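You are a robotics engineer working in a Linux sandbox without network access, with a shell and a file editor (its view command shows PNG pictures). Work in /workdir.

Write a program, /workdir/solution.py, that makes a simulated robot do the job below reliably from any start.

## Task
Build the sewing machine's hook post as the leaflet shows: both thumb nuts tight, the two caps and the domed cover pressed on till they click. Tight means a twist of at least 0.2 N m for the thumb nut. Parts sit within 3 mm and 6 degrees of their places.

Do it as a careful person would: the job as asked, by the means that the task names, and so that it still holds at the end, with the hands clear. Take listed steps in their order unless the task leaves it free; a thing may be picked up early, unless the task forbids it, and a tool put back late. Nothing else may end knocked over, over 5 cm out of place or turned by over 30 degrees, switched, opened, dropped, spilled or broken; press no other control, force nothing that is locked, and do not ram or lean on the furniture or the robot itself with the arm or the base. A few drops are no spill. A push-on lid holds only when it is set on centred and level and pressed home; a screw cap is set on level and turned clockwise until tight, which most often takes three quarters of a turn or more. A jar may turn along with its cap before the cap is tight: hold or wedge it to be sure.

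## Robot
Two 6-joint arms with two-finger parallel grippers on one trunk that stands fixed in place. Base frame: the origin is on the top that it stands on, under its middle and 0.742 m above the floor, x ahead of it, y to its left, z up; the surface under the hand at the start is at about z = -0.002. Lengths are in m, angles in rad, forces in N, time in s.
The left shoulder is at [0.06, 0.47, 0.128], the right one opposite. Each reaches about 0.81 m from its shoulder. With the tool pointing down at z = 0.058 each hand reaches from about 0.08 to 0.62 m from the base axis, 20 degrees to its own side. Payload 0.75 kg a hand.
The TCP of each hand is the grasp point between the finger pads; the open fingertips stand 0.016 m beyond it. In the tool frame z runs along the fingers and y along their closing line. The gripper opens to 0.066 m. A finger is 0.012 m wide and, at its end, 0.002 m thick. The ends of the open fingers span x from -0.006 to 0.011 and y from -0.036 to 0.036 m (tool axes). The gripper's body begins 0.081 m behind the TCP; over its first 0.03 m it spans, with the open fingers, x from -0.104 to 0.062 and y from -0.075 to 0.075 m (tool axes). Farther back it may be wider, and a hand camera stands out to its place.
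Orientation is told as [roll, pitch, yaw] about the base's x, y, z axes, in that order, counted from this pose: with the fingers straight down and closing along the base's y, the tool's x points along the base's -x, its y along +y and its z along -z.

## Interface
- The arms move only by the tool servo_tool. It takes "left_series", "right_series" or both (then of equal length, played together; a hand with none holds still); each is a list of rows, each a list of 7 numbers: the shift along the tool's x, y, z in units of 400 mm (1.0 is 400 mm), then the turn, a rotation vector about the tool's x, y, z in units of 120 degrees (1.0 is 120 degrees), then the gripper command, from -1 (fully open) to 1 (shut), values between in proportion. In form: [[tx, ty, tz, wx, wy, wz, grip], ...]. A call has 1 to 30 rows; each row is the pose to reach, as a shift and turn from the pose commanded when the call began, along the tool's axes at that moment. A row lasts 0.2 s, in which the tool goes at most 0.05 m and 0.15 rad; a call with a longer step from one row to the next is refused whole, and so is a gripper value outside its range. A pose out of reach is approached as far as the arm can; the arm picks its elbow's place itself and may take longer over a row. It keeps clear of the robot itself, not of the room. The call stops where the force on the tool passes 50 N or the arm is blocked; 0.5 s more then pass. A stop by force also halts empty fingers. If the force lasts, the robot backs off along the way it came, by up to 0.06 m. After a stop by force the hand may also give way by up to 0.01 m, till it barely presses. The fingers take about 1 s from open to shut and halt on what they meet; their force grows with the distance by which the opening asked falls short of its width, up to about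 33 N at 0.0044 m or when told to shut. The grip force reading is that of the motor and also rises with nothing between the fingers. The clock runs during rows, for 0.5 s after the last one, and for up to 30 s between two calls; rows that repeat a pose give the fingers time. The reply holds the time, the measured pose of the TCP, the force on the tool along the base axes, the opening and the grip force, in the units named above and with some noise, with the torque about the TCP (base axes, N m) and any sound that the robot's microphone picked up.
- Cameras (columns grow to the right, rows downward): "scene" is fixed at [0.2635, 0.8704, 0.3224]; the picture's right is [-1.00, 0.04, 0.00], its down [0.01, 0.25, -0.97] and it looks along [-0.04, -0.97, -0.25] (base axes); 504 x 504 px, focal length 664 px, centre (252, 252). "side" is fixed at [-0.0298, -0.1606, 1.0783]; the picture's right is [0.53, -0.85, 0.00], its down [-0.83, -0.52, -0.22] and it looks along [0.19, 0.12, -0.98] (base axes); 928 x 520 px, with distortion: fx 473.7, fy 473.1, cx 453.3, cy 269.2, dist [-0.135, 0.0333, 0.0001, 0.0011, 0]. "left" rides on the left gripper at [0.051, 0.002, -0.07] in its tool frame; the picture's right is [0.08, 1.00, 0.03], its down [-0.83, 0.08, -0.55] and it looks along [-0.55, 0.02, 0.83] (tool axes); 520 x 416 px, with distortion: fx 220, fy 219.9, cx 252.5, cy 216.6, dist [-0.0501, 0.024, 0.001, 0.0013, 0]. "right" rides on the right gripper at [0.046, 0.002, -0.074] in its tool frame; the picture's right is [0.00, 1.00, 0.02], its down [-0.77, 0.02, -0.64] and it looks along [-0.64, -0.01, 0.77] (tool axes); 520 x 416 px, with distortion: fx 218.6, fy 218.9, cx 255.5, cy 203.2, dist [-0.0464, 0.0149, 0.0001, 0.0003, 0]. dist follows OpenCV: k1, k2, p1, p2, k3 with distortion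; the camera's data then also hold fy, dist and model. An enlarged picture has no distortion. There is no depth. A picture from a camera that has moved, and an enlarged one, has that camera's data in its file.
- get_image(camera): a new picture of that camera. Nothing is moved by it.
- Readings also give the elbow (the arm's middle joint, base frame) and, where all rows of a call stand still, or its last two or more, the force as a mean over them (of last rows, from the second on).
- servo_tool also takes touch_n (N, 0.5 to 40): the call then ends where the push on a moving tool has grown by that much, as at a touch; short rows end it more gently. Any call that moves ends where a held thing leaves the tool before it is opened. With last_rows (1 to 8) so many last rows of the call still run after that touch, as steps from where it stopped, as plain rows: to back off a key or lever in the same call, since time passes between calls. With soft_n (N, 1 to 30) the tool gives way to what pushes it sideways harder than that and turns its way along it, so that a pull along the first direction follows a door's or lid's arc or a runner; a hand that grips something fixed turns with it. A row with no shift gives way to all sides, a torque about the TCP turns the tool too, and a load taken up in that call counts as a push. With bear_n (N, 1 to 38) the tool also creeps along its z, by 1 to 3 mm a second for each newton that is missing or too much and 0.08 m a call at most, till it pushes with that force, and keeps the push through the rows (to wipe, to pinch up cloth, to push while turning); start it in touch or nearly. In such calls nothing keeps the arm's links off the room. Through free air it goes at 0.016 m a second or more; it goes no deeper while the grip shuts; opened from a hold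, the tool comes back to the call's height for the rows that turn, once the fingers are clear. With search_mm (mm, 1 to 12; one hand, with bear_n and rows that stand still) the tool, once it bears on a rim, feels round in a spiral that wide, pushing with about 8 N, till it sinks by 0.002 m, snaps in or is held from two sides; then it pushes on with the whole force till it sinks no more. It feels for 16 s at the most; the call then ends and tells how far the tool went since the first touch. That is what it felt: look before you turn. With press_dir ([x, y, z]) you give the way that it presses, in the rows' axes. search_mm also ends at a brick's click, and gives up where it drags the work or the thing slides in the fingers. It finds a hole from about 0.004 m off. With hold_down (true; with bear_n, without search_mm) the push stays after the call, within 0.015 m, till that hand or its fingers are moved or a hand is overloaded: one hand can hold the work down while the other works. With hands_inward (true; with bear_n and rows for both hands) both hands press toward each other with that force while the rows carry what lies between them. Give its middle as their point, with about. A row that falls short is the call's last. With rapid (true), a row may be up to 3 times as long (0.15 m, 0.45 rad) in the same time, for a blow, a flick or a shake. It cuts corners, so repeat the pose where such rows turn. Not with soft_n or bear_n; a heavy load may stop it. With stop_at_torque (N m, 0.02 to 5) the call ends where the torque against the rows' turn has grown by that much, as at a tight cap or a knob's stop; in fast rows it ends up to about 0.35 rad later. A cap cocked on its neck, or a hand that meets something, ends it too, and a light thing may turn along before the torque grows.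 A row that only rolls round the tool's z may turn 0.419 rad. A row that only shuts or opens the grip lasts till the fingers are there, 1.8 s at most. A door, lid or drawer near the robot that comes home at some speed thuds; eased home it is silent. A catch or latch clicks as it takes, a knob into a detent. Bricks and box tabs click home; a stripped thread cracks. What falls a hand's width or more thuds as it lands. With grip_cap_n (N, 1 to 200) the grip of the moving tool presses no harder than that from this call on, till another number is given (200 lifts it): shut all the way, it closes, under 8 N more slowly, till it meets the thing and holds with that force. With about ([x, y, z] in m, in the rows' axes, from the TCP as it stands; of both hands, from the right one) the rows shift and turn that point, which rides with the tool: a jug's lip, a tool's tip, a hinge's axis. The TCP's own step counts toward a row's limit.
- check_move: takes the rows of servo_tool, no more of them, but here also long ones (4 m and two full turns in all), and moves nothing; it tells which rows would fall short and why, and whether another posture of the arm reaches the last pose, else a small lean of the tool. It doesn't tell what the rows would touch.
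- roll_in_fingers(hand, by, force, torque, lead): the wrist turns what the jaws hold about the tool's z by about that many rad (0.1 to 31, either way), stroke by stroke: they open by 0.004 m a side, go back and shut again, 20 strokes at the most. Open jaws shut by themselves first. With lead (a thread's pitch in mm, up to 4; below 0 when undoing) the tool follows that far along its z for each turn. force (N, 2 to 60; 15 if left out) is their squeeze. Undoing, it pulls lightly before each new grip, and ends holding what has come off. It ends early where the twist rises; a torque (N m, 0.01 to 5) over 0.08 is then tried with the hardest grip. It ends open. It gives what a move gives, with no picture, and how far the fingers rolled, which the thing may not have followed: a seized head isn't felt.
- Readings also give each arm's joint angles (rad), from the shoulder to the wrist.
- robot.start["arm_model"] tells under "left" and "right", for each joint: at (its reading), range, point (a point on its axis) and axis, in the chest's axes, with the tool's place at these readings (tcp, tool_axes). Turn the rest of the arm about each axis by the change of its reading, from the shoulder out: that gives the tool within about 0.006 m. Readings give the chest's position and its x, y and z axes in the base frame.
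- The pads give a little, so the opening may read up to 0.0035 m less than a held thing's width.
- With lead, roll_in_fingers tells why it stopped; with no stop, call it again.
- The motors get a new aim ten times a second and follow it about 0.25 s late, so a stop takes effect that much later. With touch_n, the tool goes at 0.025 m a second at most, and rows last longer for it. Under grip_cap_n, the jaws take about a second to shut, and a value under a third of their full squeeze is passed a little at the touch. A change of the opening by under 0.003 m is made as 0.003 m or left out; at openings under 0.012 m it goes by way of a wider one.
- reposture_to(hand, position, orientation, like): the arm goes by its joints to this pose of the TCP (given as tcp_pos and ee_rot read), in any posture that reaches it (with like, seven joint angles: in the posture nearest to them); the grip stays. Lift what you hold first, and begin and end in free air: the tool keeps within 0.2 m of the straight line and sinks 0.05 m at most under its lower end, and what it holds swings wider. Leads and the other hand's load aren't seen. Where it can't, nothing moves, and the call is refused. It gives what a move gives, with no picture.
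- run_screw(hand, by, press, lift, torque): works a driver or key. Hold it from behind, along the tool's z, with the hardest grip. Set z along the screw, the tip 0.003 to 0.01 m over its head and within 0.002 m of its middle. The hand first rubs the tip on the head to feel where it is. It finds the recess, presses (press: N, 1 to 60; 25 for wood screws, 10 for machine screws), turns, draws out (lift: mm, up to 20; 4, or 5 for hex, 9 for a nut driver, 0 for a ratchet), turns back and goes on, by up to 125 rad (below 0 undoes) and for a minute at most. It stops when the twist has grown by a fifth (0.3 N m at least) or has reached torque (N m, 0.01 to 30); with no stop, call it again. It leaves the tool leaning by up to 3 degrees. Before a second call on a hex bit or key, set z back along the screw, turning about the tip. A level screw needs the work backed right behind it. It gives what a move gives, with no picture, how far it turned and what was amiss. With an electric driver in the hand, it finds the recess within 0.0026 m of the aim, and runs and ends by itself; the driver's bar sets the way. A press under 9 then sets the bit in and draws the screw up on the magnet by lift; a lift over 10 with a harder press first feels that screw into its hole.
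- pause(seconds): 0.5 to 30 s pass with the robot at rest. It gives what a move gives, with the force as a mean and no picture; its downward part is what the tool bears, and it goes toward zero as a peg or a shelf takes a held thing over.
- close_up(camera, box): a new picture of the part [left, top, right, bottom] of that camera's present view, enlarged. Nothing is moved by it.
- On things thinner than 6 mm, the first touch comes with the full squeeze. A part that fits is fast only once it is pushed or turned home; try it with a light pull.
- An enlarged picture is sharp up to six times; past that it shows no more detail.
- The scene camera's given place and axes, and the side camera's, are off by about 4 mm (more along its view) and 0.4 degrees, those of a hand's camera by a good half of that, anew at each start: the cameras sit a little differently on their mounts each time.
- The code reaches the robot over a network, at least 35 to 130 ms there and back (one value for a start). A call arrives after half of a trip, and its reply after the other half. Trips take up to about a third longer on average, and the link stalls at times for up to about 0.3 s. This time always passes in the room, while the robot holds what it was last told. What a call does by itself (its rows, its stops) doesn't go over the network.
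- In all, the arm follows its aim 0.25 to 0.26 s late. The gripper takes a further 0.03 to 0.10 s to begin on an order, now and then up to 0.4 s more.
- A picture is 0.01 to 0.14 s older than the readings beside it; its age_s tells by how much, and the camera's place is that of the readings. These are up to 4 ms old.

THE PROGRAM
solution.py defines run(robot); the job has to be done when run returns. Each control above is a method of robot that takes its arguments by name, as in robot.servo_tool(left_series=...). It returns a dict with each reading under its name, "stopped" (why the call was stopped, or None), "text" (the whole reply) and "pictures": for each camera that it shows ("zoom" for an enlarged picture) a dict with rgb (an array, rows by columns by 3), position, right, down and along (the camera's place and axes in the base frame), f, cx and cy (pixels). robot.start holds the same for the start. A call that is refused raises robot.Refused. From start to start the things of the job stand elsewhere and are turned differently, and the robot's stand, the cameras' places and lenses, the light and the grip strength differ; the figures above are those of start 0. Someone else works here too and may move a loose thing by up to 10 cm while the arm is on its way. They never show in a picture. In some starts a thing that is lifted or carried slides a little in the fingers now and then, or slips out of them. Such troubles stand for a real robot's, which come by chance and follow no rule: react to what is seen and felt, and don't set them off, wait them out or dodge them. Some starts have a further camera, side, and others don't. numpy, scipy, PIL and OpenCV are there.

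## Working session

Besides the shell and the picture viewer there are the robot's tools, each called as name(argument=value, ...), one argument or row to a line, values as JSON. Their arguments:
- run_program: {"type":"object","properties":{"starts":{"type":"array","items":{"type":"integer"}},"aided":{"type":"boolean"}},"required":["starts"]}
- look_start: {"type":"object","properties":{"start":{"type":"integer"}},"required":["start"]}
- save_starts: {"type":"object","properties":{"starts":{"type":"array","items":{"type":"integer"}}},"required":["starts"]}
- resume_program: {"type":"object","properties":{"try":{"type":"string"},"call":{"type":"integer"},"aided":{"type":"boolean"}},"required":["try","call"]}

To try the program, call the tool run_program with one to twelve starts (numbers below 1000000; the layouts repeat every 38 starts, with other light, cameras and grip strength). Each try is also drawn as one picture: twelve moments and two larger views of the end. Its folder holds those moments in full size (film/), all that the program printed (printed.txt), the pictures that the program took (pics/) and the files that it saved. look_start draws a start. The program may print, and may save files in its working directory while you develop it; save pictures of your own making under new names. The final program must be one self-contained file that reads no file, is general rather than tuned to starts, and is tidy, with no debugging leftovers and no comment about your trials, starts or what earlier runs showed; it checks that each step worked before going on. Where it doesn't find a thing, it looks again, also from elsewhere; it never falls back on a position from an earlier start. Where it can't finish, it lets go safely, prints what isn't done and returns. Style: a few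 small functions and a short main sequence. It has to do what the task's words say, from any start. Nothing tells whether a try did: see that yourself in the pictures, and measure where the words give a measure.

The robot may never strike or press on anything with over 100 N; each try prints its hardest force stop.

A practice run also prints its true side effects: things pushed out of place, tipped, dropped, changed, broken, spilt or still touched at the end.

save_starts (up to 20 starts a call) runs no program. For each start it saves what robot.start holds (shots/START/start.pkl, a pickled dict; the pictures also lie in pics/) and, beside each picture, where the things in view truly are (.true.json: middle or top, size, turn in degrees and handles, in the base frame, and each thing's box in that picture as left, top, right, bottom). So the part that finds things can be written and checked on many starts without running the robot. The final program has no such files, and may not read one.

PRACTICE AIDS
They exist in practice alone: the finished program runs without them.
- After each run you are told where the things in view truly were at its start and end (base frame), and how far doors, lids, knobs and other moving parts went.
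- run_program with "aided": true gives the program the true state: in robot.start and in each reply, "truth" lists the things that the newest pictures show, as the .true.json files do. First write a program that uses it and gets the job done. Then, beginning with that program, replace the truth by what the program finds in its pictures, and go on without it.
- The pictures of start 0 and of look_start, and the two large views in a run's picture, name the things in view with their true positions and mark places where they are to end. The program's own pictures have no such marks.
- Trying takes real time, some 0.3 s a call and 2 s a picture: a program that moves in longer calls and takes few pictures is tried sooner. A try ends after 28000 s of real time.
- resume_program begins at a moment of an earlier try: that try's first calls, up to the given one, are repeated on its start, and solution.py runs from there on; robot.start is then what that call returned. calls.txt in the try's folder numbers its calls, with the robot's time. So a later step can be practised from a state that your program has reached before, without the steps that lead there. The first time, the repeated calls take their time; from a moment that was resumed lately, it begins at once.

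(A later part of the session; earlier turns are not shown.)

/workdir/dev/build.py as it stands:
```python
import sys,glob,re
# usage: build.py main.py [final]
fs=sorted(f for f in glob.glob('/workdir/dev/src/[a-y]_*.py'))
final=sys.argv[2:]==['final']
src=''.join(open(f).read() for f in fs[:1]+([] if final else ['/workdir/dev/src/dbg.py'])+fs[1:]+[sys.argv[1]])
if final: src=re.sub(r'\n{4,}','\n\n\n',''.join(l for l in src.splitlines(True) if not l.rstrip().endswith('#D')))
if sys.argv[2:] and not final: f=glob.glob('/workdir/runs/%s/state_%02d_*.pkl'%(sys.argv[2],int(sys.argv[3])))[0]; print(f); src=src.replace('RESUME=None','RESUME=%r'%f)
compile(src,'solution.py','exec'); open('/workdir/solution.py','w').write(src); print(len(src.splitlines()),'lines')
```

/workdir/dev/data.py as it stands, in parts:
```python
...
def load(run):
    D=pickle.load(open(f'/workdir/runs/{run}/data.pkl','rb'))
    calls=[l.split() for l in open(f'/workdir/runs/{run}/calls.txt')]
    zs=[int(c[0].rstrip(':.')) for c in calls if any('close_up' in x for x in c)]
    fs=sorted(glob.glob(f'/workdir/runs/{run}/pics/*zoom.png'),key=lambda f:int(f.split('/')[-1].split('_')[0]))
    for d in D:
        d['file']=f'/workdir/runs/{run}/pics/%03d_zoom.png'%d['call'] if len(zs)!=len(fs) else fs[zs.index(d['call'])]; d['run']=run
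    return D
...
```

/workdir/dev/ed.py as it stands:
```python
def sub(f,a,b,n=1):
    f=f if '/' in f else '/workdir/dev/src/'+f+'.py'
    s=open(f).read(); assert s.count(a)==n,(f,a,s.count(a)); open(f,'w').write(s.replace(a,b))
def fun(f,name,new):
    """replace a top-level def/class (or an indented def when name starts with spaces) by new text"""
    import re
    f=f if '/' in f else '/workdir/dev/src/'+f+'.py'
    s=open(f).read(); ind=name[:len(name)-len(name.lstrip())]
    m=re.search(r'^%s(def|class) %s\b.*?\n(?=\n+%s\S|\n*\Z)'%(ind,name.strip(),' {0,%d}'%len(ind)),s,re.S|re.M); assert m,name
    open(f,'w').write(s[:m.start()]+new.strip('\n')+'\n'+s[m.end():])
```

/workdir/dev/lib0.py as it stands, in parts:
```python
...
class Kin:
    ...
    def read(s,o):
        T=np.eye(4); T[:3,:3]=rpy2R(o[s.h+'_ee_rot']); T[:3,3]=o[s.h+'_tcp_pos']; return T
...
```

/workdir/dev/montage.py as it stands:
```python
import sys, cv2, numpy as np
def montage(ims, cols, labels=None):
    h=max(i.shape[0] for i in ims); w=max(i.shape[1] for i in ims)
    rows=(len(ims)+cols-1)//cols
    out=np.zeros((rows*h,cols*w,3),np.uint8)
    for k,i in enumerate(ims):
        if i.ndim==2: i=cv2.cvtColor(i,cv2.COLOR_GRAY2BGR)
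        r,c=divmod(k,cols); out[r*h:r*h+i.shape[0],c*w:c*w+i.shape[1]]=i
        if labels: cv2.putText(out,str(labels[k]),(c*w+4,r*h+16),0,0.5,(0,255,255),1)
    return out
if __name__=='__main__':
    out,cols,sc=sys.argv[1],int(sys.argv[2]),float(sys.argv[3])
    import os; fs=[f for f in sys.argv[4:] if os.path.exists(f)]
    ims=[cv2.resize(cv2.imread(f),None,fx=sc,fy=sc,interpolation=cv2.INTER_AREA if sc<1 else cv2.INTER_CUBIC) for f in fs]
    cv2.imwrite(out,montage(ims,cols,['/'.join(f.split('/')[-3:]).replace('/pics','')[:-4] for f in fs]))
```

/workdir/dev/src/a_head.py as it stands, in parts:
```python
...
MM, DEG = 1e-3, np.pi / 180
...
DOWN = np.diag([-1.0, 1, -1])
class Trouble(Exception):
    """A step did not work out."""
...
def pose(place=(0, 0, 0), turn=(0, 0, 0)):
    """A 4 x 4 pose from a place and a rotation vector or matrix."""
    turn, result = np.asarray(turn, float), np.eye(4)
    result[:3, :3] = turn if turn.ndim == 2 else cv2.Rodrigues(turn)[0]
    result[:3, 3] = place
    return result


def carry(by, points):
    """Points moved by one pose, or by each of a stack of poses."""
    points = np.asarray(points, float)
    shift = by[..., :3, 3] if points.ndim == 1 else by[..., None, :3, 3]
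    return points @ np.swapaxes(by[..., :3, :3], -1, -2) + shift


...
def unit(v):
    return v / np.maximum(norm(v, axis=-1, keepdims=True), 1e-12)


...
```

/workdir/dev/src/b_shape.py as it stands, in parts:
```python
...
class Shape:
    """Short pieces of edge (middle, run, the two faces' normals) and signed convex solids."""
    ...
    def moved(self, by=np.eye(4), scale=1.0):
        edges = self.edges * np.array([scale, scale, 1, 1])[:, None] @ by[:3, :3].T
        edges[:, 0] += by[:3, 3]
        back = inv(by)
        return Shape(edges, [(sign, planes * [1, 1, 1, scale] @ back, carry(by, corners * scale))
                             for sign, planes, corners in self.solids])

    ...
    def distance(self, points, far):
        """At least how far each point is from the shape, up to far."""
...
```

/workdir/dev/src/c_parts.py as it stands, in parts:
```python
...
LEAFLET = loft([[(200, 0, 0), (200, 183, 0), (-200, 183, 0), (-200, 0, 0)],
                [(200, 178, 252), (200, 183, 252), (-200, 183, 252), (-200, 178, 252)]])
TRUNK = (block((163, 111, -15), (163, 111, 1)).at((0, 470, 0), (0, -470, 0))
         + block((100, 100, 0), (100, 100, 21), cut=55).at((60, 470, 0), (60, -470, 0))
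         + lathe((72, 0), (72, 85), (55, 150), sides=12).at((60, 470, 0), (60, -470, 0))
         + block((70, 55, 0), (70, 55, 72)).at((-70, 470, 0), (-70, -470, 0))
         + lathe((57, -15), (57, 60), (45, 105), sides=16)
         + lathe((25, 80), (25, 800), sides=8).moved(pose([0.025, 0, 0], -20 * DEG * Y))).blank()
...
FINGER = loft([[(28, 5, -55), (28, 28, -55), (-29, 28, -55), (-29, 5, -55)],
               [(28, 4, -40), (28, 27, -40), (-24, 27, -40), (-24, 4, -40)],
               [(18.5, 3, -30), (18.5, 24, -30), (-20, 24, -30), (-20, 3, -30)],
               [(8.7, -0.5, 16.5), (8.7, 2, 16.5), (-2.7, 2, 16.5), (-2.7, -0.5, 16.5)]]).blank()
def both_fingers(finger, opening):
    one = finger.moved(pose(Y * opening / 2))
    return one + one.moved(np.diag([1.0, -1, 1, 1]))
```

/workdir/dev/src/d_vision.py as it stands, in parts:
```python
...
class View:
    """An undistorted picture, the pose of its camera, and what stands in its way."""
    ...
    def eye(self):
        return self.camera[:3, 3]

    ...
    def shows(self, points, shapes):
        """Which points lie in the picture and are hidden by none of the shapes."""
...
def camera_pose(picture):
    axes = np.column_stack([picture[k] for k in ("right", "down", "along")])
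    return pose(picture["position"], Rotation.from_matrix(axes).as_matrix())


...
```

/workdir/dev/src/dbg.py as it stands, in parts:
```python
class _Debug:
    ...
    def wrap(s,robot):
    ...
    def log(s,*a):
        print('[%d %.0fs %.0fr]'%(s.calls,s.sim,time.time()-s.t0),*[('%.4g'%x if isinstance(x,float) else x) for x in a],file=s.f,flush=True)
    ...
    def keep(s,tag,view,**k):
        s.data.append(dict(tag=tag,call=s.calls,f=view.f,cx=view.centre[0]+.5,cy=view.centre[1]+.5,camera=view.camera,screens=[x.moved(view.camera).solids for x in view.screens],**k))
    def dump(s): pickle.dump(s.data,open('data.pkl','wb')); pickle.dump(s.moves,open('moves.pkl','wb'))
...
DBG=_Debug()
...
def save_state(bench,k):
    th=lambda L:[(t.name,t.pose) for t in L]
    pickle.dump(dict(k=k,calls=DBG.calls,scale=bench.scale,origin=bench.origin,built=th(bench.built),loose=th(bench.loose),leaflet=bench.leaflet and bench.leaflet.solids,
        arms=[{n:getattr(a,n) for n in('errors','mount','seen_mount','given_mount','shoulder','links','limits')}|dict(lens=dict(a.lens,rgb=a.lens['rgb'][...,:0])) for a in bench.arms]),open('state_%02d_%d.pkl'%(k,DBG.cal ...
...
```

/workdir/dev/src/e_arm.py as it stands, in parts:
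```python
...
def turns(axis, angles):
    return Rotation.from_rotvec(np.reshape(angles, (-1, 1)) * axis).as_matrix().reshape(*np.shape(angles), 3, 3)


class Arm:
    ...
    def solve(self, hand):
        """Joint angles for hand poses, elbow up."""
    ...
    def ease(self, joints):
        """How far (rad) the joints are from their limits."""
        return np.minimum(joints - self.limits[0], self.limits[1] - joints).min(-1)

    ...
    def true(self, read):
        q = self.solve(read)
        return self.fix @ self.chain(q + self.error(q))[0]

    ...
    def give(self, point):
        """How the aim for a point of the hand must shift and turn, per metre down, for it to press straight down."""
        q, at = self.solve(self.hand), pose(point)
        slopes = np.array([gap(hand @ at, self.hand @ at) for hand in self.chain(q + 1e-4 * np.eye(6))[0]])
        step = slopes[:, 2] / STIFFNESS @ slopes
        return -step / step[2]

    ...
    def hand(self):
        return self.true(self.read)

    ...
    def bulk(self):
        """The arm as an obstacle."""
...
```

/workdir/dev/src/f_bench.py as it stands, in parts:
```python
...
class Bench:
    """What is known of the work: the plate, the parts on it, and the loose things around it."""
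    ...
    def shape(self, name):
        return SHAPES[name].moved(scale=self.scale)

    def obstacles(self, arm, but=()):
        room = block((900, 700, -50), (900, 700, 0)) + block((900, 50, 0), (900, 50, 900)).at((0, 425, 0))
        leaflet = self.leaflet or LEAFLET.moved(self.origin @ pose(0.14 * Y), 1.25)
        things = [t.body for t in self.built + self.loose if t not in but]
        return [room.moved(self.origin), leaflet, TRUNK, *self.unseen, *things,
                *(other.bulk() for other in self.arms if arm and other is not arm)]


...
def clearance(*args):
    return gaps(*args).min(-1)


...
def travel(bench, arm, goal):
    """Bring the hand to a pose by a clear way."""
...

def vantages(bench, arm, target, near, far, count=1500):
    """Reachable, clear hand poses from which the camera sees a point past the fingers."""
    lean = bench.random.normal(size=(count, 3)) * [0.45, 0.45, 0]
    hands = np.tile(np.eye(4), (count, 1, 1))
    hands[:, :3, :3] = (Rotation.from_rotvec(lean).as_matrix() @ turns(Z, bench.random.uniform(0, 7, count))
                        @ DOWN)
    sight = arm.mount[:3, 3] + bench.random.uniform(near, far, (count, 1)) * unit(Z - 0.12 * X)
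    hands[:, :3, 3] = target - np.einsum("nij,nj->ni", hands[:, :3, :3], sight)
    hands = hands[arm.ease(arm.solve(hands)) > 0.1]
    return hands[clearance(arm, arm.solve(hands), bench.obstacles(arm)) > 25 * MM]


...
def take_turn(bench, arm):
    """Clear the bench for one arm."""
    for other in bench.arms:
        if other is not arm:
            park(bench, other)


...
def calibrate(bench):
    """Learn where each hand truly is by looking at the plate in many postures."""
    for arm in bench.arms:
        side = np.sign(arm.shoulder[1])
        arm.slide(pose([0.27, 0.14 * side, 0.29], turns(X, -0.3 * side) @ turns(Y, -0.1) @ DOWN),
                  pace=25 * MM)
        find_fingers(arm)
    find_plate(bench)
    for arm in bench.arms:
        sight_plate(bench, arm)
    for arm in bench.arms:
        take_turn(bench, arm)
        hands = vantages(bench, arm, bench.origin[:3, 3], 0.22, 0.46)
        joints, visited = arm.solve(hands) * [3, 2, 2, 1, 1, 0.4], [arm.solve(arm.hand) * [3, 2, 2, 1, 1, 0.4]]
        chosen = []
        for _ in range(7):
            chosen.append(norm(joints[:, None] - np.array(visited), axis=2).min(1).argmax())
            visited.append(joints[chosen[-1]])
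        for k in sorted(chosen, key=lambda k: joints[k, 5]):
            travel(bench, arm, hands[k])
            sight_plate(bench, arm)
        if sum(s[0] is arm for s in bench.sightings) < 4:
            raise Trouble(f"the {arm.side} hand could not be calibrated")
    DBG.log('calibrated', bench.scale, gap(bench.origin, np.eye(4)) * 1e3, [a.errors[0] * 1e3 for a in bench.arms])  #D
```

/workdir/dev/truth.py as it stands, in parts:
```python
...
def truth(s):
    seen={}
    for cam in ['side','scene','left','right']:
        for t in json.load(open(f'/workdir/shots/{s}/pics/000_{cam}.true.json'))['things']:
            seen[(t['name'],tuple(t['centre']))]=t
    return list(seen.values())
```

```bash
cd /workdir; W=150 dev/lg 018_start18 276 900 | grep -v -E 'align|settle'
```

```text
515 plan bobbin cap 0.7244 via 0 right 1 lean -15
519 pre bobbin cap 0.9005 [2.0 3.4 2.9 -6.1 -6.1 -0. ]
521 pre bobbin cap 0.9018 [-0.0 0.1 -0.2 -0.4 -4.2 0. ]
526 gripped 25.7 26.7 [0.3 -0.6 -0.7 -3.6 -3.0 -9.4]
528 load 0.8946 [-0.1 0.7 0.2 -1.8 -1.8 1.5]
531 load 0.8596 [-0.0 0.0 0.2 0.9 -0.7 0.5]
546 load 0.3496 [2.4 -0.5 0.6 -4.8 83.3 0.7 ]
547 r 6 [244.5 23.8 194.5] F [5.4 8. 11.6] T [-0.27, 0.11, 0.0] w 25.7 32.4 heard: thud
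555 sink [-0.7 -0.8 -7.7 -13.0 5.1 1.2 ] [0. 1.2 -1.7] [0.25, -0.06, 0.0] [-2.3 -16.1 -8.9 -3.4 0.1 -6.0]
556 sink [-0.4 0.6 -5.1 -6.9 4.5 -0.2] [3.2 9.2 2.4] [-0.21, 0.18, 0.0] [-2.1 -14.6 -9.3 -2.1 -3.4 -5.1]
557 sink [-0.6 -0.3 -3.1 -11.5 6.4 0.1] [3.4 7.7 2.4] [-0.16, 0.08, 0.0] [-2.2 -13.9 -8.0 -0.5 -1.1 -5.9 ]
558 sink [-1.0 -1.1 -2.7 -17. 8.7 1.5] [3.9 7.9 5.3] [-0.18, 0.13, -0.0] [-2.4 -11.6 -4.7 1.9 1.3 -8.1]
559 sink [-1.0 -0.6 -1.8 -17.0 8.7 0.6 ] [2.3 6.6 4.3] [0.26, -0.04, 0.0] [-2.1 -7.7 -4.4 3.5 5.1 -8.1]
560 sink [-0.0 -0.1 -0.8 -15.1 3.8 -4.8] [2.5 7.6 5.5] [0.2, -0.16, 0.0] [-1. -3.1 -2.6 -1.1 7.4 -1.2 ]
561 sink [0.4 0.3 -0.4 -15.2 3.8 -6.7] [0.1 0.2 6. ] [0.26, -0.17, 0.0] [-0.7 4.8 -1.4 -3.7 10.2 4.4]
562 sink [0.3 0.4 -0.0 -13.1 5.1 0.8 ] [3.1 9. 12.9] [-0.18, 0.09, -0.0] [-2.1 13.1 3.8 -0.2 12.0 -0.9]
563 sink [1.8 1.9 3.4 -3.1 0.9 -0.5] [-0.1 -0.8 11.1] [0.28, -0.15, 0.0] [-4.5 21.3 0.6 0.8 16.9 -2.7]
564 sink [-0.7 1.8 3.8 -4.7 1.7 4.5] [-0.4 -1. 15.7] [0.02, -0.08, 0.0] [-1.7 26.1 14.1 1.5 5.9 -3.9]
565 sink [-2.1 1.2 4.1 -7.8 7.9 0.5] [0.9 3.8 22.4] [0.02, -0.08, 0.0] [0.1 35.3 17.7 6.3 15.2 -1.2]
566 relaxed [-1.9 1.5 3.9 -5.9 7.2 0.4] [-0.1 -2.6 -4. ]
566 left -4.117
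567 load 0.3948 [4.4 0.5 -2.3 2.7 -122.7 0.7]
567 left -2.731
571 CHECK bobbin cap 0.3557 [-0.2 0.2 -4.5 -6.3 -0.2 -1.9]
571 plan wheel 0.6823 via 0 left 0 lean 30
577 pre wheel 0.8115 [-5.4 -3.9 1.4 2.6 0.3 0. ]
579 pre wheel 0.8414 [1.3 -0.4 1.1 -5.4 -0.5 -0. ]
586 gripped 4.8 5.945 [1.3 -0.2 -0.2 -4.5 -1.6 -9.8]
588 load 0.8313 [0.3 0.1 -0.7 -0.2 -4.3 1.9]
590 load 0.7291 [-0.1 0.1 0.3 9.8 -0.7 -4.1]
594 load 0.7328 [-0.1 -0. 0.2 6. -1.1 -0.1]
596 sink [-0.0 0.2 -13.2 -9.2 -6.4 1.4] [1.1 -3. 3.3] [0.23, 0.05, 0.0] [3.1 3.5 9.6 1.6 -3.6 -1.2]
597 sink [-0.6 -0.1 -11.3 -11.5 -3.6 0.8] [-0.1 -2.8 3.3] [0.14, 0.2, 0.0] [2.8 3.2 13.6 -0.7 -7.5 -1.7]
598 sink [-0.7 -0.2 -9.3 -12.4 -3.6 0.4] [1.3 -3. 3.2] [0.13, 0.14, 0.0] [2.3 2.5 18.2 -1.9 -12.0 -2.3]
599 sink [-0.2 -0.0 -5.8 -12.4 -3.5 -0.2] [1.1 -3.2 2.5] [0.19, 0.17, 0.0] [3.0 2.1 17.1 -3.2 -10.9 -1.2]
600 sink [-0.7 0.2 -4.0 -9.4 -2.1 -0.6 ] [2.5 -5.6 8.5] [0.28, 0.07, 0.0] [2.6 2.8 20.0 -4.4 -11.5 -1.0]
601 sink [-0.8 0.5 -4.0 -5.3 -1.6 -0.5] [1.5 -4.9 12.5] [0.29, 0.17, 0.0] [1.9 5.1 26.5 -4.4 -14.9 -1.3]
601 left 4.064
602 load 0.8501 [-1.3 -0.1 1.5 6.6 2.3 2.0]
602 left 1.353
606 CHECK wheel 0.7996 [-0.5 -0.3 0.0 -10.1 -2.5 -8.6]
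606 plan needle cap 0.584 via 0 left 0 lean 0
610 pre needle cap 0.7952 [-5.1 -2.0 2.0 1.4 -3.0 13.9]
612 pre needle cap 0.8233 [0.1 -0.3 0.1 0.8 -3.2 1.7]
624 gripped 34.8 35.6 [1.2 -0.3 -0.9 -4.7 -2.9 -1.8 ]
626 load 0.8085 [-0.3 0.0 0.1 3.6 13.6 4.9]
629 load 0.8269 [0.0 0.0 0.1 1.0 1.8 -1.0]
632 load 0.859 [0. -0.0 -0.0 -3.3 -0.8 -0.5]
634 sink [0.1 -0.2 -16.4 -1.0 -3.9 3.4] [1.2 -3.6 3.5] [0.2, 0.03, -0.0] [2.5 0.3 14.0 -0.5 -7.8 -3.3 ]
635 sink [-0.7 -0.6 -13.5 -1.5 -6.0 2.0] [1.1 -3.5 2.5] [0.23, 0.02, 0.0] [-1.3 -0.5 15.8 3.0 -10.8 -7.7]
636 sink [-1.1 0.1 -11.6 -2.2 1.2 -6.7] [0.9 0.1 3. ] [0.12, 0.17, 0.0] [-0.5 -1.9 21.7 -1.0 -13.5 0.5]
637 sink [0.3 -0.6 -7.1 -6.3 -3.2 -3.1] [1.8 -3.3 2.6] [0.24, 0.01, 0.0] [-0.1 -1.5 15.8 0.1 -11.9 1.4]
638 sink [0.1 0.2 -4.7 -4.2 -1.9 -1.7] [-1.6 3.8 -0.2] [0.12, -0.03, -0.0] [0.2 -3.1 20.5 -0.0 -14.6 2.3]
639 sink [0.0 0.2 -3.6 -0.4 0.5 -1.4] [3. -6.5 10.4] [0.33, 0.1, 0.0] [0.7 0.7 20.8 -0.7 -13.6 3.6]
640 sink [-0. 0.3 -3.6 0.5 1.7 -0.5] [2. -5.2 12.9] [0.36, 0.08, 0.0] [1.4 2.1 28.7 -1.8 -20.8 4.3]
641 sink [0.1 0.4 -3.5 10.0 0.9 -0.1] [-0.9 0. 11.6] [-0.04, 0.0, 0.0] [-0.0 12.0 26.0 2.1 -13.3 2.7 ]
642 sink [0.0 0.4 -3.5 11.6 5.1 1.3] [0.3 -3.9 17. ] [0.12, 0.14, -0.0] [0.9 20.2 29.9 1.0 -11.6 2.2]
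643 sink [0.1 0.2 -3.2 14.4 8.5 3.8 ] [1.5 -5.2 22.5] [0.39, 0.17, 0.0] [1.9 31.9 33.4 -0.6 -8.9 0.0]
644 l 8 [249.6 55.7 182.4] F [-1. 1. 23.7] T [0.19, 0.02, 0.0] w 34.8 33.1 heard: snap
644 sink [0.3 0.2 -2.3 14.8 6.5 4.7] [-1. 1. 23.7] [0.19, 0.02, 0.0] [2.1 43.0 37.0 0.4 -4.6 -3.0]
645 sink [0.3 0.2 -2.3 15. 5.5 4.8] [-1. 0.8 27.5] [0.15, -0.03, -0.0] [2.2 53.9 43.6 1.6 -3.8 -6.0]
646 sink [0.4 0.2 -2.3 14.9 5.5 4.8] [-0.7 0.6 33.6] [0.24, 0.19, -0.0] [2.6 66.0 48.7 2.5 -0.4 -8.6]
647 sink [0.5 -0.1 0.1 10.4 1. 1.9] [-1.8 4. 35.9] [-0.11, 0.17, -0.0] [1.7 74.2 51.2 5.5 3.3 -9.7]
648 sink [0.4 -0.0 0.6 5.7 4.4 2.9] [0.8 -0.8 46.3] [0.28, 0.56, -0.0] [3.7 78.9 66.2 2.5 -7.8 -9.6]
649 relaxed [0.2 -0.1 0.5 5.2 8.5 2.6] [1.8 -3.7 6.4]
649 left -0.6194
650 load 0.8471 [-0.3 0.0 -3.0 3.1 17.4 0.7]
650 left 2.637
654 CHECK needle cap 0.7845 [0.1 0.7 2.5 14.8 0.2 -3.7]
654 plan dome 1.426 via 0 right 1 lean 60
659 pre dome 0.238 [-2.6 -0.5 2.9 -1.3 -1.2 0. ]
659 Traceback (most recent call last):
```

```bash
cd /workdir; python3 dev/montage.py /tmp/m.jpg 4 0.8 runs/018_start18/v0531*.jpg runs/018_start18/v0546*.jpg runs/018_start18/v060[236]*.jpg runs/018_start18/v065[0149]*.jpg runs/018_start18/v0568*; W=150 dev/lg 018_start18 528 555 
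```

```text
528 load 0.8946 [-0.1 0.7 0.2 -1.8 -1.8 1.5]
531 align 0.5096 [-1.5 1.4 -1.0 14.0 -9.6 -9.2]
531 load 0.8596 [-0.0 0.0 0.2 0.9 -0.7 0.5]
546 align 0.5414 [-3.6 -0.4 0.2 5.0 -23.9 2.3]
546 load 0.3496 [2.4 -0.5 0.6 -4.8 83.3 0.7 ]
546 settle [-5.1 2.6 -2.8 58.0 -60.7 6.4] [1.5 -8.2 12.1] [29.8 22.3 7.8 10.6 1.3 1.2]
547 r 6 [244.5 23.8 194.5] F [5.4 8. 11.6] T [-0.27, 0.11, 0.0] w 25.7 32.4 heard: thud
547 settle [9.4 -3.6 11.0 18.8 -13.1 -15.4] [5.4 8. 11.6] [13.3 2.0 4.5 5.1 2.3 -0.2]
548 settle [9.2 -2.4 10.9 14.0 -12.0 -10.5 ] [3.5 9.6 3.7] [2.1 -19.6 7.4 -1.8 -8.6 -0.9]
549 settle [6.0 0.3 9.5 10.2 -6.9 -6.3] [3. 9.4 -1.4] [-3.2 -23.8 -15.3 -4.9 4.5 -1.1]
550 settle [1.5 0.9 -1.0 5.6 -2.4 1.6] [4.3 10.3 1.9] [-3.5 -19.4 -18.8 -4.6 4.5 -3.0]
551 settle [1.4 1.0 -1.0 5.8 -2.5 1.7 ] [1.1 7.4 0.5] [-5.4 -19.6 -14.3 -4. -6.0 -6.2]
552 settle [-0.3 0.1 -1.8 -0.6 0.1 0.0] [1.9 5.7 0.1] [-4.1 -19.8 -8.6 -4.7 -10.7 -4.3]
553 settle [-0.3 0.1 -1.8 -0.6 0.1 0.0] [0.3 0.6 -0.9] [-3.4 -18.9 -5. -5.2 -14.4 -3.3]
554 settle [-0.9 -0.9 -2.0 -6.3 2.6 1.3] [2.3 9. 2.8] [-2.8 -17.5 -3.3 -4.4 -9.8 -4.2]
555 settle [-0.7 -0.8 0.2 -5.4 2.2 1.4] [0. 1.2 -1.7] [-2.3 -16.1 -8.9 -3.4 0.1 -6.0]
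555 sink [-0.7 -0.8 -7.7 -13.0 5.1 1.2 ] [0. 1.2 -1.7] [0.25, -0.06, 0.0] [-2.3 -16.1 -8.9 -3.4 0.1 -6.0]
```

View /tmp/m.jpg

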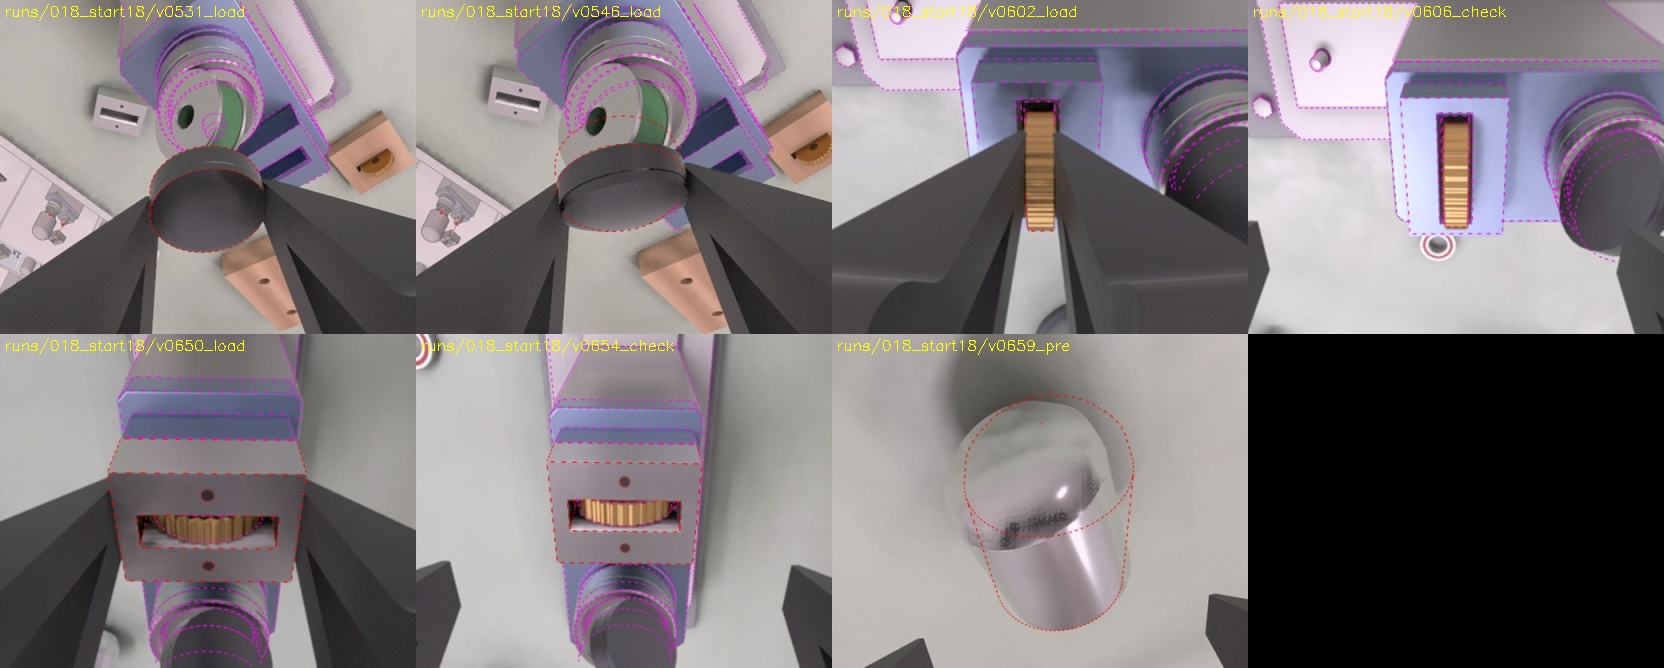

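```bash
cd /workdir
cat dev/truth.py | head -30; python3 - <<'E'
import json,glob
print(glob.glob('/workdir/shots/18/pics/*'))
d=json.load(open('/workdir/shots/18/pics/000_side.true.json')); print(d.keys() if isinstance(d,dict) else 0)
for t in d['things']:
    if any(k in t['name'] for k in('leaflet','dome','base','block')): print(t)
E
```

```text
import json,pickle,numpy as np
def truth(s):
    seen={}
    for cam in ['side','scene','left','right']:
        for t in json.load(open(f'/workdir/shots/{s}/pics/000_{cam}.true.json'))['things']:
            seen[(t['name'],tuple(t['centre']))]=t
    return list(seen.values())
['/workdir/shots/18/pics/000_scene.png', '/workdir/shots/18/pics/000_left.json', '/workdir/shots/18/pics/000_left.png', '/workdir/shots/18/pics/000_side.true.json', '/workdir/shots/18/pics/000_scene.json', '/workdir/shots/18/pics/000_scene.true.json', '/workdir/shots/18/pics/000_right.true.json', '/workdir/shots/18/pics/000_right.png', '/workdir/shots/18/pics/000_left.true.json', '/workdir/shots/18/pics/000_side.json', '/workdir/shots/18/pics/000_right.json', '/workdir/shots/18/pics/000_side.png']
dict_keys(['time_s', 'things'])
{'name': 'domed cover', 'centre': [0.166, -0.175, 0.014], 'size': [0.042, 0.042, 0.053], 'yaw': -36.0, 'tilt': 90, 'foot_top_z': [-0.007, 0.035], 'box': [560, 154, 591, 187]}
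{'name': 'shaft block', 'centre': [0.357, 0.353, 0.008], 'size': [0.15, 0.06, 0.03], 'yaw': -91.0, 'tilt': 0, 'foot_top_z': [-0.007, 0.023], 'box': [227, 241, 323, 326]}
```

```bash
cd /workdir; cat > /tmp/t3.py <<'E'
import sys; sys.path.insert(0,'/workdir/dev')
from truth import *
from collections import Counter
C=Counter()
for s in range(38):
    T=truth(s); C.update(t['name'] for t in T)
    L=[t for t in T if 'leaflet' in t['name']]
    if L: print(s,L[0]['centre'],L[0]['size'],L[0]['yaw'],len(T))
print(C)
E
python3 /tmp/t3.py; cat dev/t_base.py | head -30; ls /tmp/*.pkl dev/*.pkl
```

```text
0 [0.526, 0.011, 0.124] [0.4, 0.183, 0.253] -77.0 16
4 [0.524, 0.032, 0.12] [0.397, 0.182, 0.251] -80.0 16
6 [0.529, 0.088, 0.13] [0.437, 0.2, 0.276] -92.0 16
27 [0.559, -0.066, 0.135] [0.442, 0.203, 0.279] -104.0 16
29 [0.578, 0.078, 0.117] [0.401, 0.184, 0.253] -86.0 16
31 [0.601, 0.078, 0.133] [0.445, 0.204, 0.281] -84.0 16
32 [0.517, -0.008, 0.122] [0.409, 0.188, 0.258] -78.0 16
Counter({'flanged bush': 76, 'thumb nut': 76, 'short feed shaft': 38, 'long hook shaft': 38, 'post column': 38, 'head plate': 38, 'ball bearing': 38, 'rotary hook': 38, 'green bobbin': 38, 'feed wheel': 38, 'bobbin cap': 38, 'needle plate cap': 38, 'domed cover': 38, 'slotted block': 20, 'shaft block': 11, 'leaflet': 7})
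exec(open('/workdir/dev/dims.py').read())
from lib0 import Kin
out,st=pickle.load(open('runs/006_start6/z.pkl','rb'))
P=Param("block((<a=134>,<b=45>,0),(<a>,<b>,<p=5>))+block((<c=109>,<d=38>,<p>),(<c>,<d>,<h=30>),cut=<8>)+lathe((<9>,<h>),(<r=8.3>,<29>)).at((19,0,0),(-19,0,0))+lathe((8.3,29),(8.3,6)).blank().at((19,0,0),(-19,0,0))+lathe((<s=3>,<h>),(<s>,<50>),(<2.2>,<51>)).at((82,0,0),(-82,0,0))+mark(block((<16.3>,<3.8>,<h>))).at((<29.5>,<-31.5>,0))+lathe((<e=5.5>,<p>),(<e>,<9>),sides=6).at((<x=122>,<y=28>,0),(-<x>,<y>,0),(<x>,-<y>,0),(-<x>,-<y>,0))")
sh=P.shape(); T=pose([0.251,0.106,-0.008],[0,0,-92*DEG]); items=[]
for i in [0,1,2,3,6,7,8,9]:
    v=View(out[i][2],camera_pose(out[i][2])); t=time.time()
    m=multi(v,sh,T,spread(20,2),6,spread(4,.5),blur=16); print(i,m.quality,time.time()-t); items.append([v,m.pose,spread(20,2),[]])
fit_dims(P,items); sh=P.shape()
ids=[]
for i,(c,t,p,o) in enumerate(out):
    if t!='cal': continue
    K=Kin(st,c); v=View(p,camera_pose(p),fingers(K.read(o),0.066))
    if p['f']<300: m=multi(v,sh,T,spread(20,5),8,spread(10,2),blur=16)
    else: m=fit([v],sh,m.pose,spread(5,2))
    if m.quality>0.4: items.append([v,m.pose,spread(20,5),[]]); ids.append(i)
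    else: print('bad',i,m.quality)
fit_dims(P,items); sh=P.shape()
pickle.dump([(i,fit([it[0]],sh,it[1],it[2],blur=2).__dict__) for i,it in zip(ids,items[8:])],open('tmp/cal6.pkl','wb'))
cv2.imwrite('tmp/m1.png',montage([overlay(it[0],[sh.moved(it[1])])[:504,:520] for it in [items[k] for k in [0,2,6,8,9,13]]],3))ls: cannot access '/tmp/*.pkl': No such file or directory
ls: cannot access 'dev/*.pkl': No such file or directory
```

```bash
cd /workdir; cat > /tmp/e.py <<'E'
exec(open('/workdir/dev/ed.py').read())
fun('e_arm','    look','''
    def close_up(self, low, high):
        picture = self.robot.close_up(camera=self.side, box=[int(round(v)) for v in (*low, *high)])["pictures"]["zoom"]
        self.read = camera_pose(picture) @ inv(self.given_mount)
        return picture

    def view(self, picture):
        return View(picture, self.hand @ self.mount, [both_fingers(FINGER, self.opening).moved(self.hand)])

    def look(self, points=None, margin=12.0):
        """An enlarged picture of the points, or of all that the camera sees."""
        size = np.array(self.lens["rgb"].shape[1::-1])
        low, high = np.zeros(2), size
        if points is not None:
            local = carry(inv(self.hand @ self.mount), points)
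            flat = local[:, :2] / np.maximum(local[:, 2:], MM)
            square = np.minimum((flat ** 2).sum(1, keepdims=True), 2.5)
            bent = flat * (1 + self.lens["dist"][0] * square + self.lens["dist"][1] * square ** 2)
            pixels = bent * self.lens["f"] + [self.lens["cx"], self.lens["cy"]]
            low, high = np.clip(pixels.min(0) - margin, 0, size), np.clip(pixels.max(0) + margin, 0, size)
        half = size * np.clip(((high - low) / size).max(), 1 / 6, 1) / 2
        middle = np.clip((low + high) / 2, half, size - half)
        return self.view(self.close_up(middle - half, middle + half))

    def look_around(self):
        """All that the camera sees, pieced together from nine enlarged pictures."""
        size = np.array(self.lens["rgb"].shape[1::-1])
        whole = {key: 3 * self.lens[key] for key in ("f", "cx", "cy")}
        whole["rgb"] = np.zeros((*3 * size[::-1], 3), np.uint8)
        for corner in itertools.product((0, 0.32, 0.64), repeat=2):
            tile = self.close_up(size * corner, size * corner + 0.36 * size)
            k = whole["f"] / tile["f"]
            shift = [whole[key] - 0.5 - k * (tile[key] - 0.5) for key in ("cx", "cy")]
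            cv2.warpAffine(tile["rgb"], np.c_[k * np.eye(2), shift], 3 * size, whole["rgb"], borderMode=cv2.BORDER_TRANSPARENT)
        return self.view(whole)
''')
fun('f_bench','vantages','''
def vantages(bench, arm, targets, near, far, slant):
    """Reachable, clear hand poses from which the camera sees each target, so far off the fingers' direction."""
    count = len(targets)
    sight = turns(Y, -slant) @ Z
    lean = Rotation.from_rotvec(bench.random.normal(size=(count, 3)) * [0.45, 0.45, 0]).as_matrix()
    hands = np.tile(np.eye(4), (count, 1, 1))
    hands[:, :3, :3] = lean @ turns(Z, bench.random.uniform(0, 2 * np.pi, count)) @ DOWN @ turns(Y, slant)
    sights = arm.mount[:3, 3] + bench.random.uniform(near, far, (count, 1)) * sight
    hands[:, :3, 3] = targets - np.einsum("nij,nj->ni", hands[:, :3, :3], sights)
    hands = hands[arm.ease(arm.solve(hands)) > 0.1]
    return hands[clearance(arm, arm.solve(hands), bench.obstacles(arm)) > 25 * MM]
''')
sub('f_bench',"vantages(bench, arm, bench.origin[:3, 3], 0.22, 0.46)","vantages(bench, arm, [bench.origin[:3, 3]] * 1500, 0.22, 0.46, 7 * DEG)")
open('/workdir/dev/src/g0_survey.py','w').write('')
import os; os.remove('/workdir/dev/src/g0_survey.py'); os.rename('/workdir/dev/src/h_work.py','/workdir/dev/src/k_work.py'); os.rename('/workdir/dev/src/g_plan.py','/workdir/dev/src/j_plan.py')
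open('/workdir/dev/src/h_survey.py','w').write('''# ---------------------------------------------------------------- finding the parts

def table_spots(bench):
    """Points all over the bare table."""
    spots = carry(bench.origin, list(itertools.product(np.arange(-0.6, 0.61, 0.03), np.arange(-0.39, 0.37, 0.03), [0.01])))
    return spots[np.minimum(TRUNK.distance(spots, 0.01), LEAFLET.moved(bench.origin @ pose(0.18 * Y)).distance(spots, 0.01)) > 0]


def best_vantage(bench, arm, spots, worth):
    """The hand pose that shows most of the spots, by their worth, from above and from near."""
    hands = vantages(bench, arm, bench.random.choice(spots, 600, p=worth / worth.sum()), 0.22, 0.42, 50 * DEG)
    if not len(hands):
        raise Trouble("there is nowhere to look from")
    cameras = hands @ arm.mount
    x, y, z = np.moveaxis(carry(inv(cameras), spots), -1, 0)
    inside = (abs(x) < z) & (-0.8 * z < y) & (y < 0.1 * z)
    return hands[((inside * sharpness(cameras[:, None, :3, 3], spots)) @ worth).argmax()]


def sharpness(eye, spots):
    """How well, from 0 to 1, things at the spots can be told from an eye."""
    sight = eye - spots
    return np.clip((0.65 - norm(sight, axis=-1)) / 0.2, 0, 1) * np.clip((unit(sight)[..., 2] - 0.45) / 0.25, 0, 1)


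''')
E
python3 /tmp/e.py
cat > dev/m_survey.py <<'E'
def run(robot):
    robot=DBG.wrap(robot)
    try:
        bench=Bench(robot); calibrate(bench); save_state(bench,0)
        spots=table_spots(bench); worth=np.where(carry(inv(bench.origin),spots)[:,1]>.2,.3,1.); TR={}
        for i in range(7):
            arm=max(bench.arms,key=lambda a:worth@(spots[:,1]*a.shoulder[1]>0)*(1.7 if norm(a.hand[:3,3]-a.shoulder-[.2,0,.16])>.04 else 1))
            take_turn(bench,arm); travel(bench,arm,best_vantage(bench,arm,spots,worth))
            view=arm.look_around()
            own=Shape(np.zeros((0,4,3)),arm.bulk().solids[:2]); other=[a.bulk() for a in bench.arms if a is not arm][0]
            seen=view.shows(spots,[own,other,TRUNK,LEAFLET.moved(bench.origin@pose(.17*Y))])*sharpness(view.eye,spots)
            worth*=1-.9*seen; DBG.log('view',arm.side,seen.sum(),worth.sum(),len(spots))
            cv2.imwrite('pano%d.png'%i,view.rgb[...,::-1]); DBG.keep('pano',view,i=i,arms=own.solids+other.solids)
            for t in DBG.truth: TR[t['name'],tuple(t['centre'])]=t
        robot.get_image(camera='scene')
        for t in DBG.truth+robot.start['truth']: TR[t['name'],tuple(t['centre'])]=t
        pickle.dump(list(TR.values()),open('truth.pkl','wb'))
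    except Exception: DBG.log(traceback.format_exc())
    DBG.dump()
E
python3 dev/build.py dev/m_survey.py; df -h /workdir | tail -1; du -sh runs
```

```text
1216 lines
/dev/vda        252G  2.3G   79G   3% /
690M	runs
```

run_program(
  starts=[0,27],
  aided=true,
)

```text
start 0: the program ran to its end; ended at 142 s after 125 calls; force stops 0; side effects: none; picture: runs/019_start0/film.png
truly, at the start (base frame, m): flanged bush middle [0.319, 0.371, 0.012], turned -135.0 degrees; short feed shaft middle [0.317, 0.261, 0.077], turned -124.0 degrees; flanged bush middle [0.316, -0.022, 0.012], turned -38.0 degrees; long hook shaft middle [0.339, 0.179, 0.086], turned -115.0 degrees; post column middle [0.214, -0.253, 0.059], turned 119.0 degrees; head plate middle [0.034, -0.309, 0.014], turned 133.0 degrees; ball bearing middle [0.166, -0.337, 0.001], turned 112.0 degrees; rotary hook middle [0.25, 0.337, 0.012], turned 116.0 degrees; green bobbin middle [0.096, -0.176, 0.004], turned -76.0 degrees; feed wheel middle [0.367, -0.179, 0.018], turned 24.0 degrees; thumb nut middle [0.313, 0.049, 0.011], turned -97.0 degrees; thumb nut middle [0.194, -0.116, 0.011], turned 141.0 degrees; bobbin cap middle [0.217, -0.387, 0.003], turned 130.0 degrees; needle plate cap middle [0.202, 0.131, 0.005], turned -174.0 degrees; domed cover middle [0.1, 0.12, 0.02], turned 92.0 degrees; leaflet middle [0.526, 0.011, 0.124], turned -77.0 degrees
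truly, at the end (base frame, m): flanged bush middle [0.319, 0.371, 0.012], turned -135.0 degrees; short feed shaft middle [0.317, 0.261, 0.077], turned -124.0 degrees; flanged bush middle [0.316, -0.022, 0.012], turned -38.0 degrees; long hook shaft middle [0.339, 0.179, 0.086], turned -115.0 degrees; post column middle [0.214, -0.253, 0.059], turned 119.0 degrees; head plate middle [0.034, -0.309, 0.014], turned 133.0 degrees; ball bearing middle [0.166, -0.337, 0.001], turned 112.0 degrees; rotary hook middle [0.25, 0.337, 0.012], turned 116.0 degrees; green bobbin middle [0.096, -0.176, 0.004], turned -76.0 degrees; feed wheel middle [0.367, -0.179, 0.018], turned 24.0 degrees; thumb nut middle [0.313, 0.049, 0.011], turned -97.0 degrees; thumb nut middle [0.194, -0.116, 0.011], turned 141.0 degrees; bobbin cap middle [0.217, -0.387, 0.003], turned 130.0 degrees; needle plate cap middle [0.202, 0.131, 0.005], turned -174.0 degrees; domed cover middle [0.1, 0.12, 0.02], turned 92.0 degrees; leaflet middle [0.526, 0.011, 0.124], turned -77.0 degrees

start 27: the program ran to its end; ended at 152 s after 124 calls; force stops 0; side effects: none; picture: runs/019_start27/film.png
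truly, at the start (base frame, m): flanged bush middle [0.446, 0.379, 0.009], turned -36.0 degrees; short feed shaft middle [0.443, 0.151, 0.071], turned -135.0 degrees; flanged bush middle [0.203, 0.096, 0.009], turned -132.0 degrees; long hook shaft middle [0.462, 0.231, 0.081], turned 38.0 degrees; post column middle [0.307, -0.363, 0.055], turned 50.0 degrees; head plate middle [0.184, -0.177, 0.011], turned -134.0 degrees; ball bearing middle [0.137, -0.039, -0.001], turned 70.0 degrees; rotary hook middle [0.327, -0.118, 0.009], turned -60.0 degrees; green bobbin middle [0.109, -0.314, 0.001], turned -53.0 degrees; feed wheel middle [0.357, 0.195, 0.015], turned 73.0 degrees; thumb nut middle [0.286, 0.353, 0.008], turned 62.0 degrees; thumb nut middle [0.397, 0.325, 0.008], turned -114.0 degrees; bobbin cap middle [0.264, 0.231, 0.0], turned -86.0 degrees; needle plate cap middle [0.363, -0.165, 0.003], turned 84.0 degrees; domed cover middle [0.182, -0.289, 0.017], turned -152.0 degrees; leaflet middle [0.559, -0.066, 0.135], turned -104.0 degrees
truly, at the end (base frame, m): flanged bush middle [0.446, 0.379, 0.009], turned -36.0 degrees; short feed shaft middle [0.443, 0.151, 0.071], turned -135.0 degrees; flanged bush middle [0.203, 0.096, 0.009], turned -132.0 degrees; long hook shaft middle [0.462, 0.231, 0.081], turned 38.0 degrees; post column middle [0.307, -0.363, 0.055], turned 50.0 degrees; head plate middle [0.184, -0.177, 0.011], turned -134.0 degrees; ball bearing middle [0.137, -0.039, -0.001], turned 70.0 degrees; rotary hook middle [0.327, -0.118, 0.009], turned -60.0 degrees; green bobbin middle [0.109, -0.314, 0.001], turned -53.0 degrees; feed wheel middle [0.357, 0.195, 0.015], turned 73.0 degrees; thumb nut middle [0.286, 0.353, 0.008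], turned 62.0 degrees; thumb nut middle [0.397, 0.325, 0.008], turned -114.0 degrees; bobbin cap middle [0.264, 0.231, 0.0], turned -86.0 degrees; needle plate cap middle [0.363, -0.165, 0.003], turned 84.0 degrees; domed cover middle [0.182, -0.289, 0.017], turned -152.0 degrees; slotted block middle [0.358, 0.194, 0.003], turned -107.0 degrees
```

```bash
cd /workdir; for r in runs/019*; do grep -v sight $r/log.txt | cut -c1-200; done; python3 dev/montage.py /tmp/m.jpg 4 0.3 runs/019_start0/pano*.png
```

```text
[2 3s 2r] fingers left 0.9097 [ 1.14  1.03 -0.86 -0.24  0.12  0.27]
[4 7s 4r] fingers right 0.9308 [ 1.33  0.31  2.33  1.43 -0.01 -2.2 ]
[6 7s 5r] plate 0.7231 864.9 [ 0.25 -0.03  0.03 -0.04 -0.01 -1.31]
[45 88s 53r] calibrated 1.061 [  251.01   -25.81    -3.39     0.       0.   -1374.88] [array([19.58,  4.41,  1.63,  1.25, 27.7 , 83.91]), array([  4.42,   2.4 ,  -0.59,  32.94, -47.51, -13.64])]
[57 99s 61r] view right 243.5 546.2 883
[67 102s 65r] view right 240.7 414 883
[78 108s 70r] view right 208.3 332.5 883
[91 121s 79r] view left 320.3 200 883
[101 126s 84r] view left 141.4 154 883
[114 138s 92r] view right 229.8 103.8 883
[124 141s 97r] view right 162.7 92.2 883
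[2 4s 2r] fingers left 0.9296 [ 3.38  0.89 -1.16 -0.81  0.44  0.85]
[4 7s 4r] fingers right 0.2833 [-0.61 -1.35  1.52 -0.55  0.32  0.78]
[6 7s 6r] plate 0.8093 994.3 [ 0.28  0.    0.01 -0.03 -0.01 -1.8 ]
[45 92s 54r] calibrated 1.035 [  287.52    -2.86    -8.35    -0.      -0.   -1824.28] [array([-17.76,  10.42, -12.27,  20.97,  -6.03,  16.12]), array([  4.39,  14.12,   0.08, -58.57,  26.16,  52.88])]
[55 96s 59r] view right 270 551.6 891
[67 108s 67r] view left 243.6 362.7 891
[77 112s 71r] view left 234.3 306.5 891
[88 120s 78r] view left 171.4 248.6 891
[99 128s 85r] view left 123.2 202 891
[112 144s 95r] view right 168.3 140.2 891
[123 150s 101r] view right 207.5 98.25 891
```

View /tmp/m.jpg

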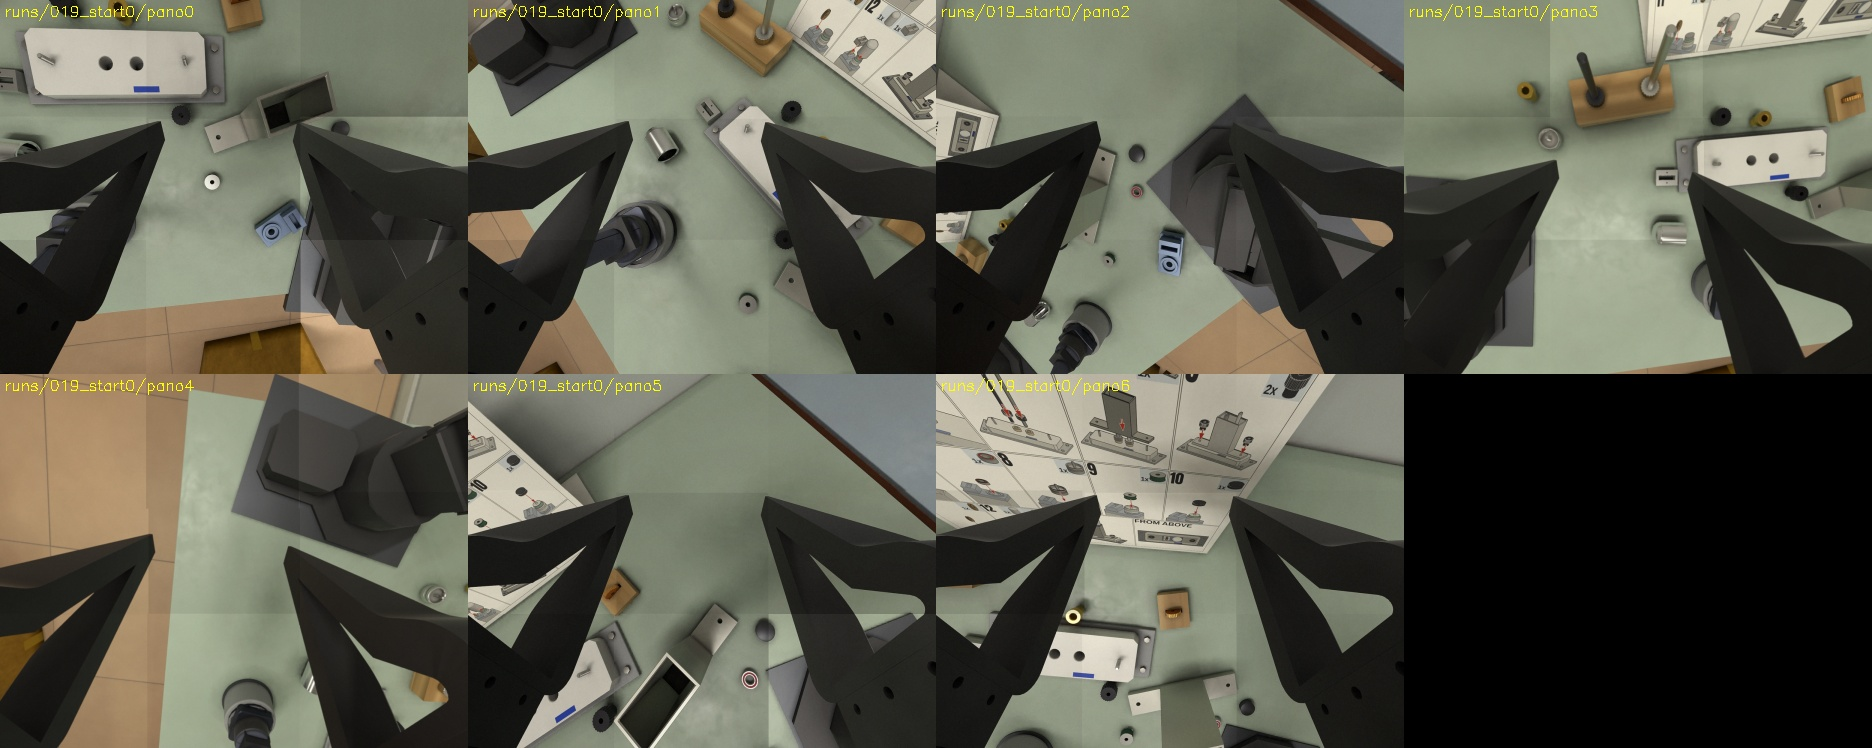

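```bash
cd /workdir; python3 dev/montage.py /tmp/m2.jpg 2 0.8 runs/019_start27/pics/00[24]_zoom.png; ls runs/019_start27/pics | head -8
```

```text
000_left.json
000_left.png
000_right.json
000_right.png
000_scene.json
000_scene.png
000_side.json
000_side.png
```

```bash
cd /workdir; ls runs/019_start27/pics | wc -l; ls runs/019_start27/pics | sed -n 9,14p; python3 dev/montage.py /tmp/m2.jpg 2 0.8 $(ls runs/019_start27/pics/*_zoom.png | head -2)
```

```text
176
002_zoom.json
002_zoom.png
005_zoom.json
005_zoom.png
006_zoom.json
006_zoom.png
```

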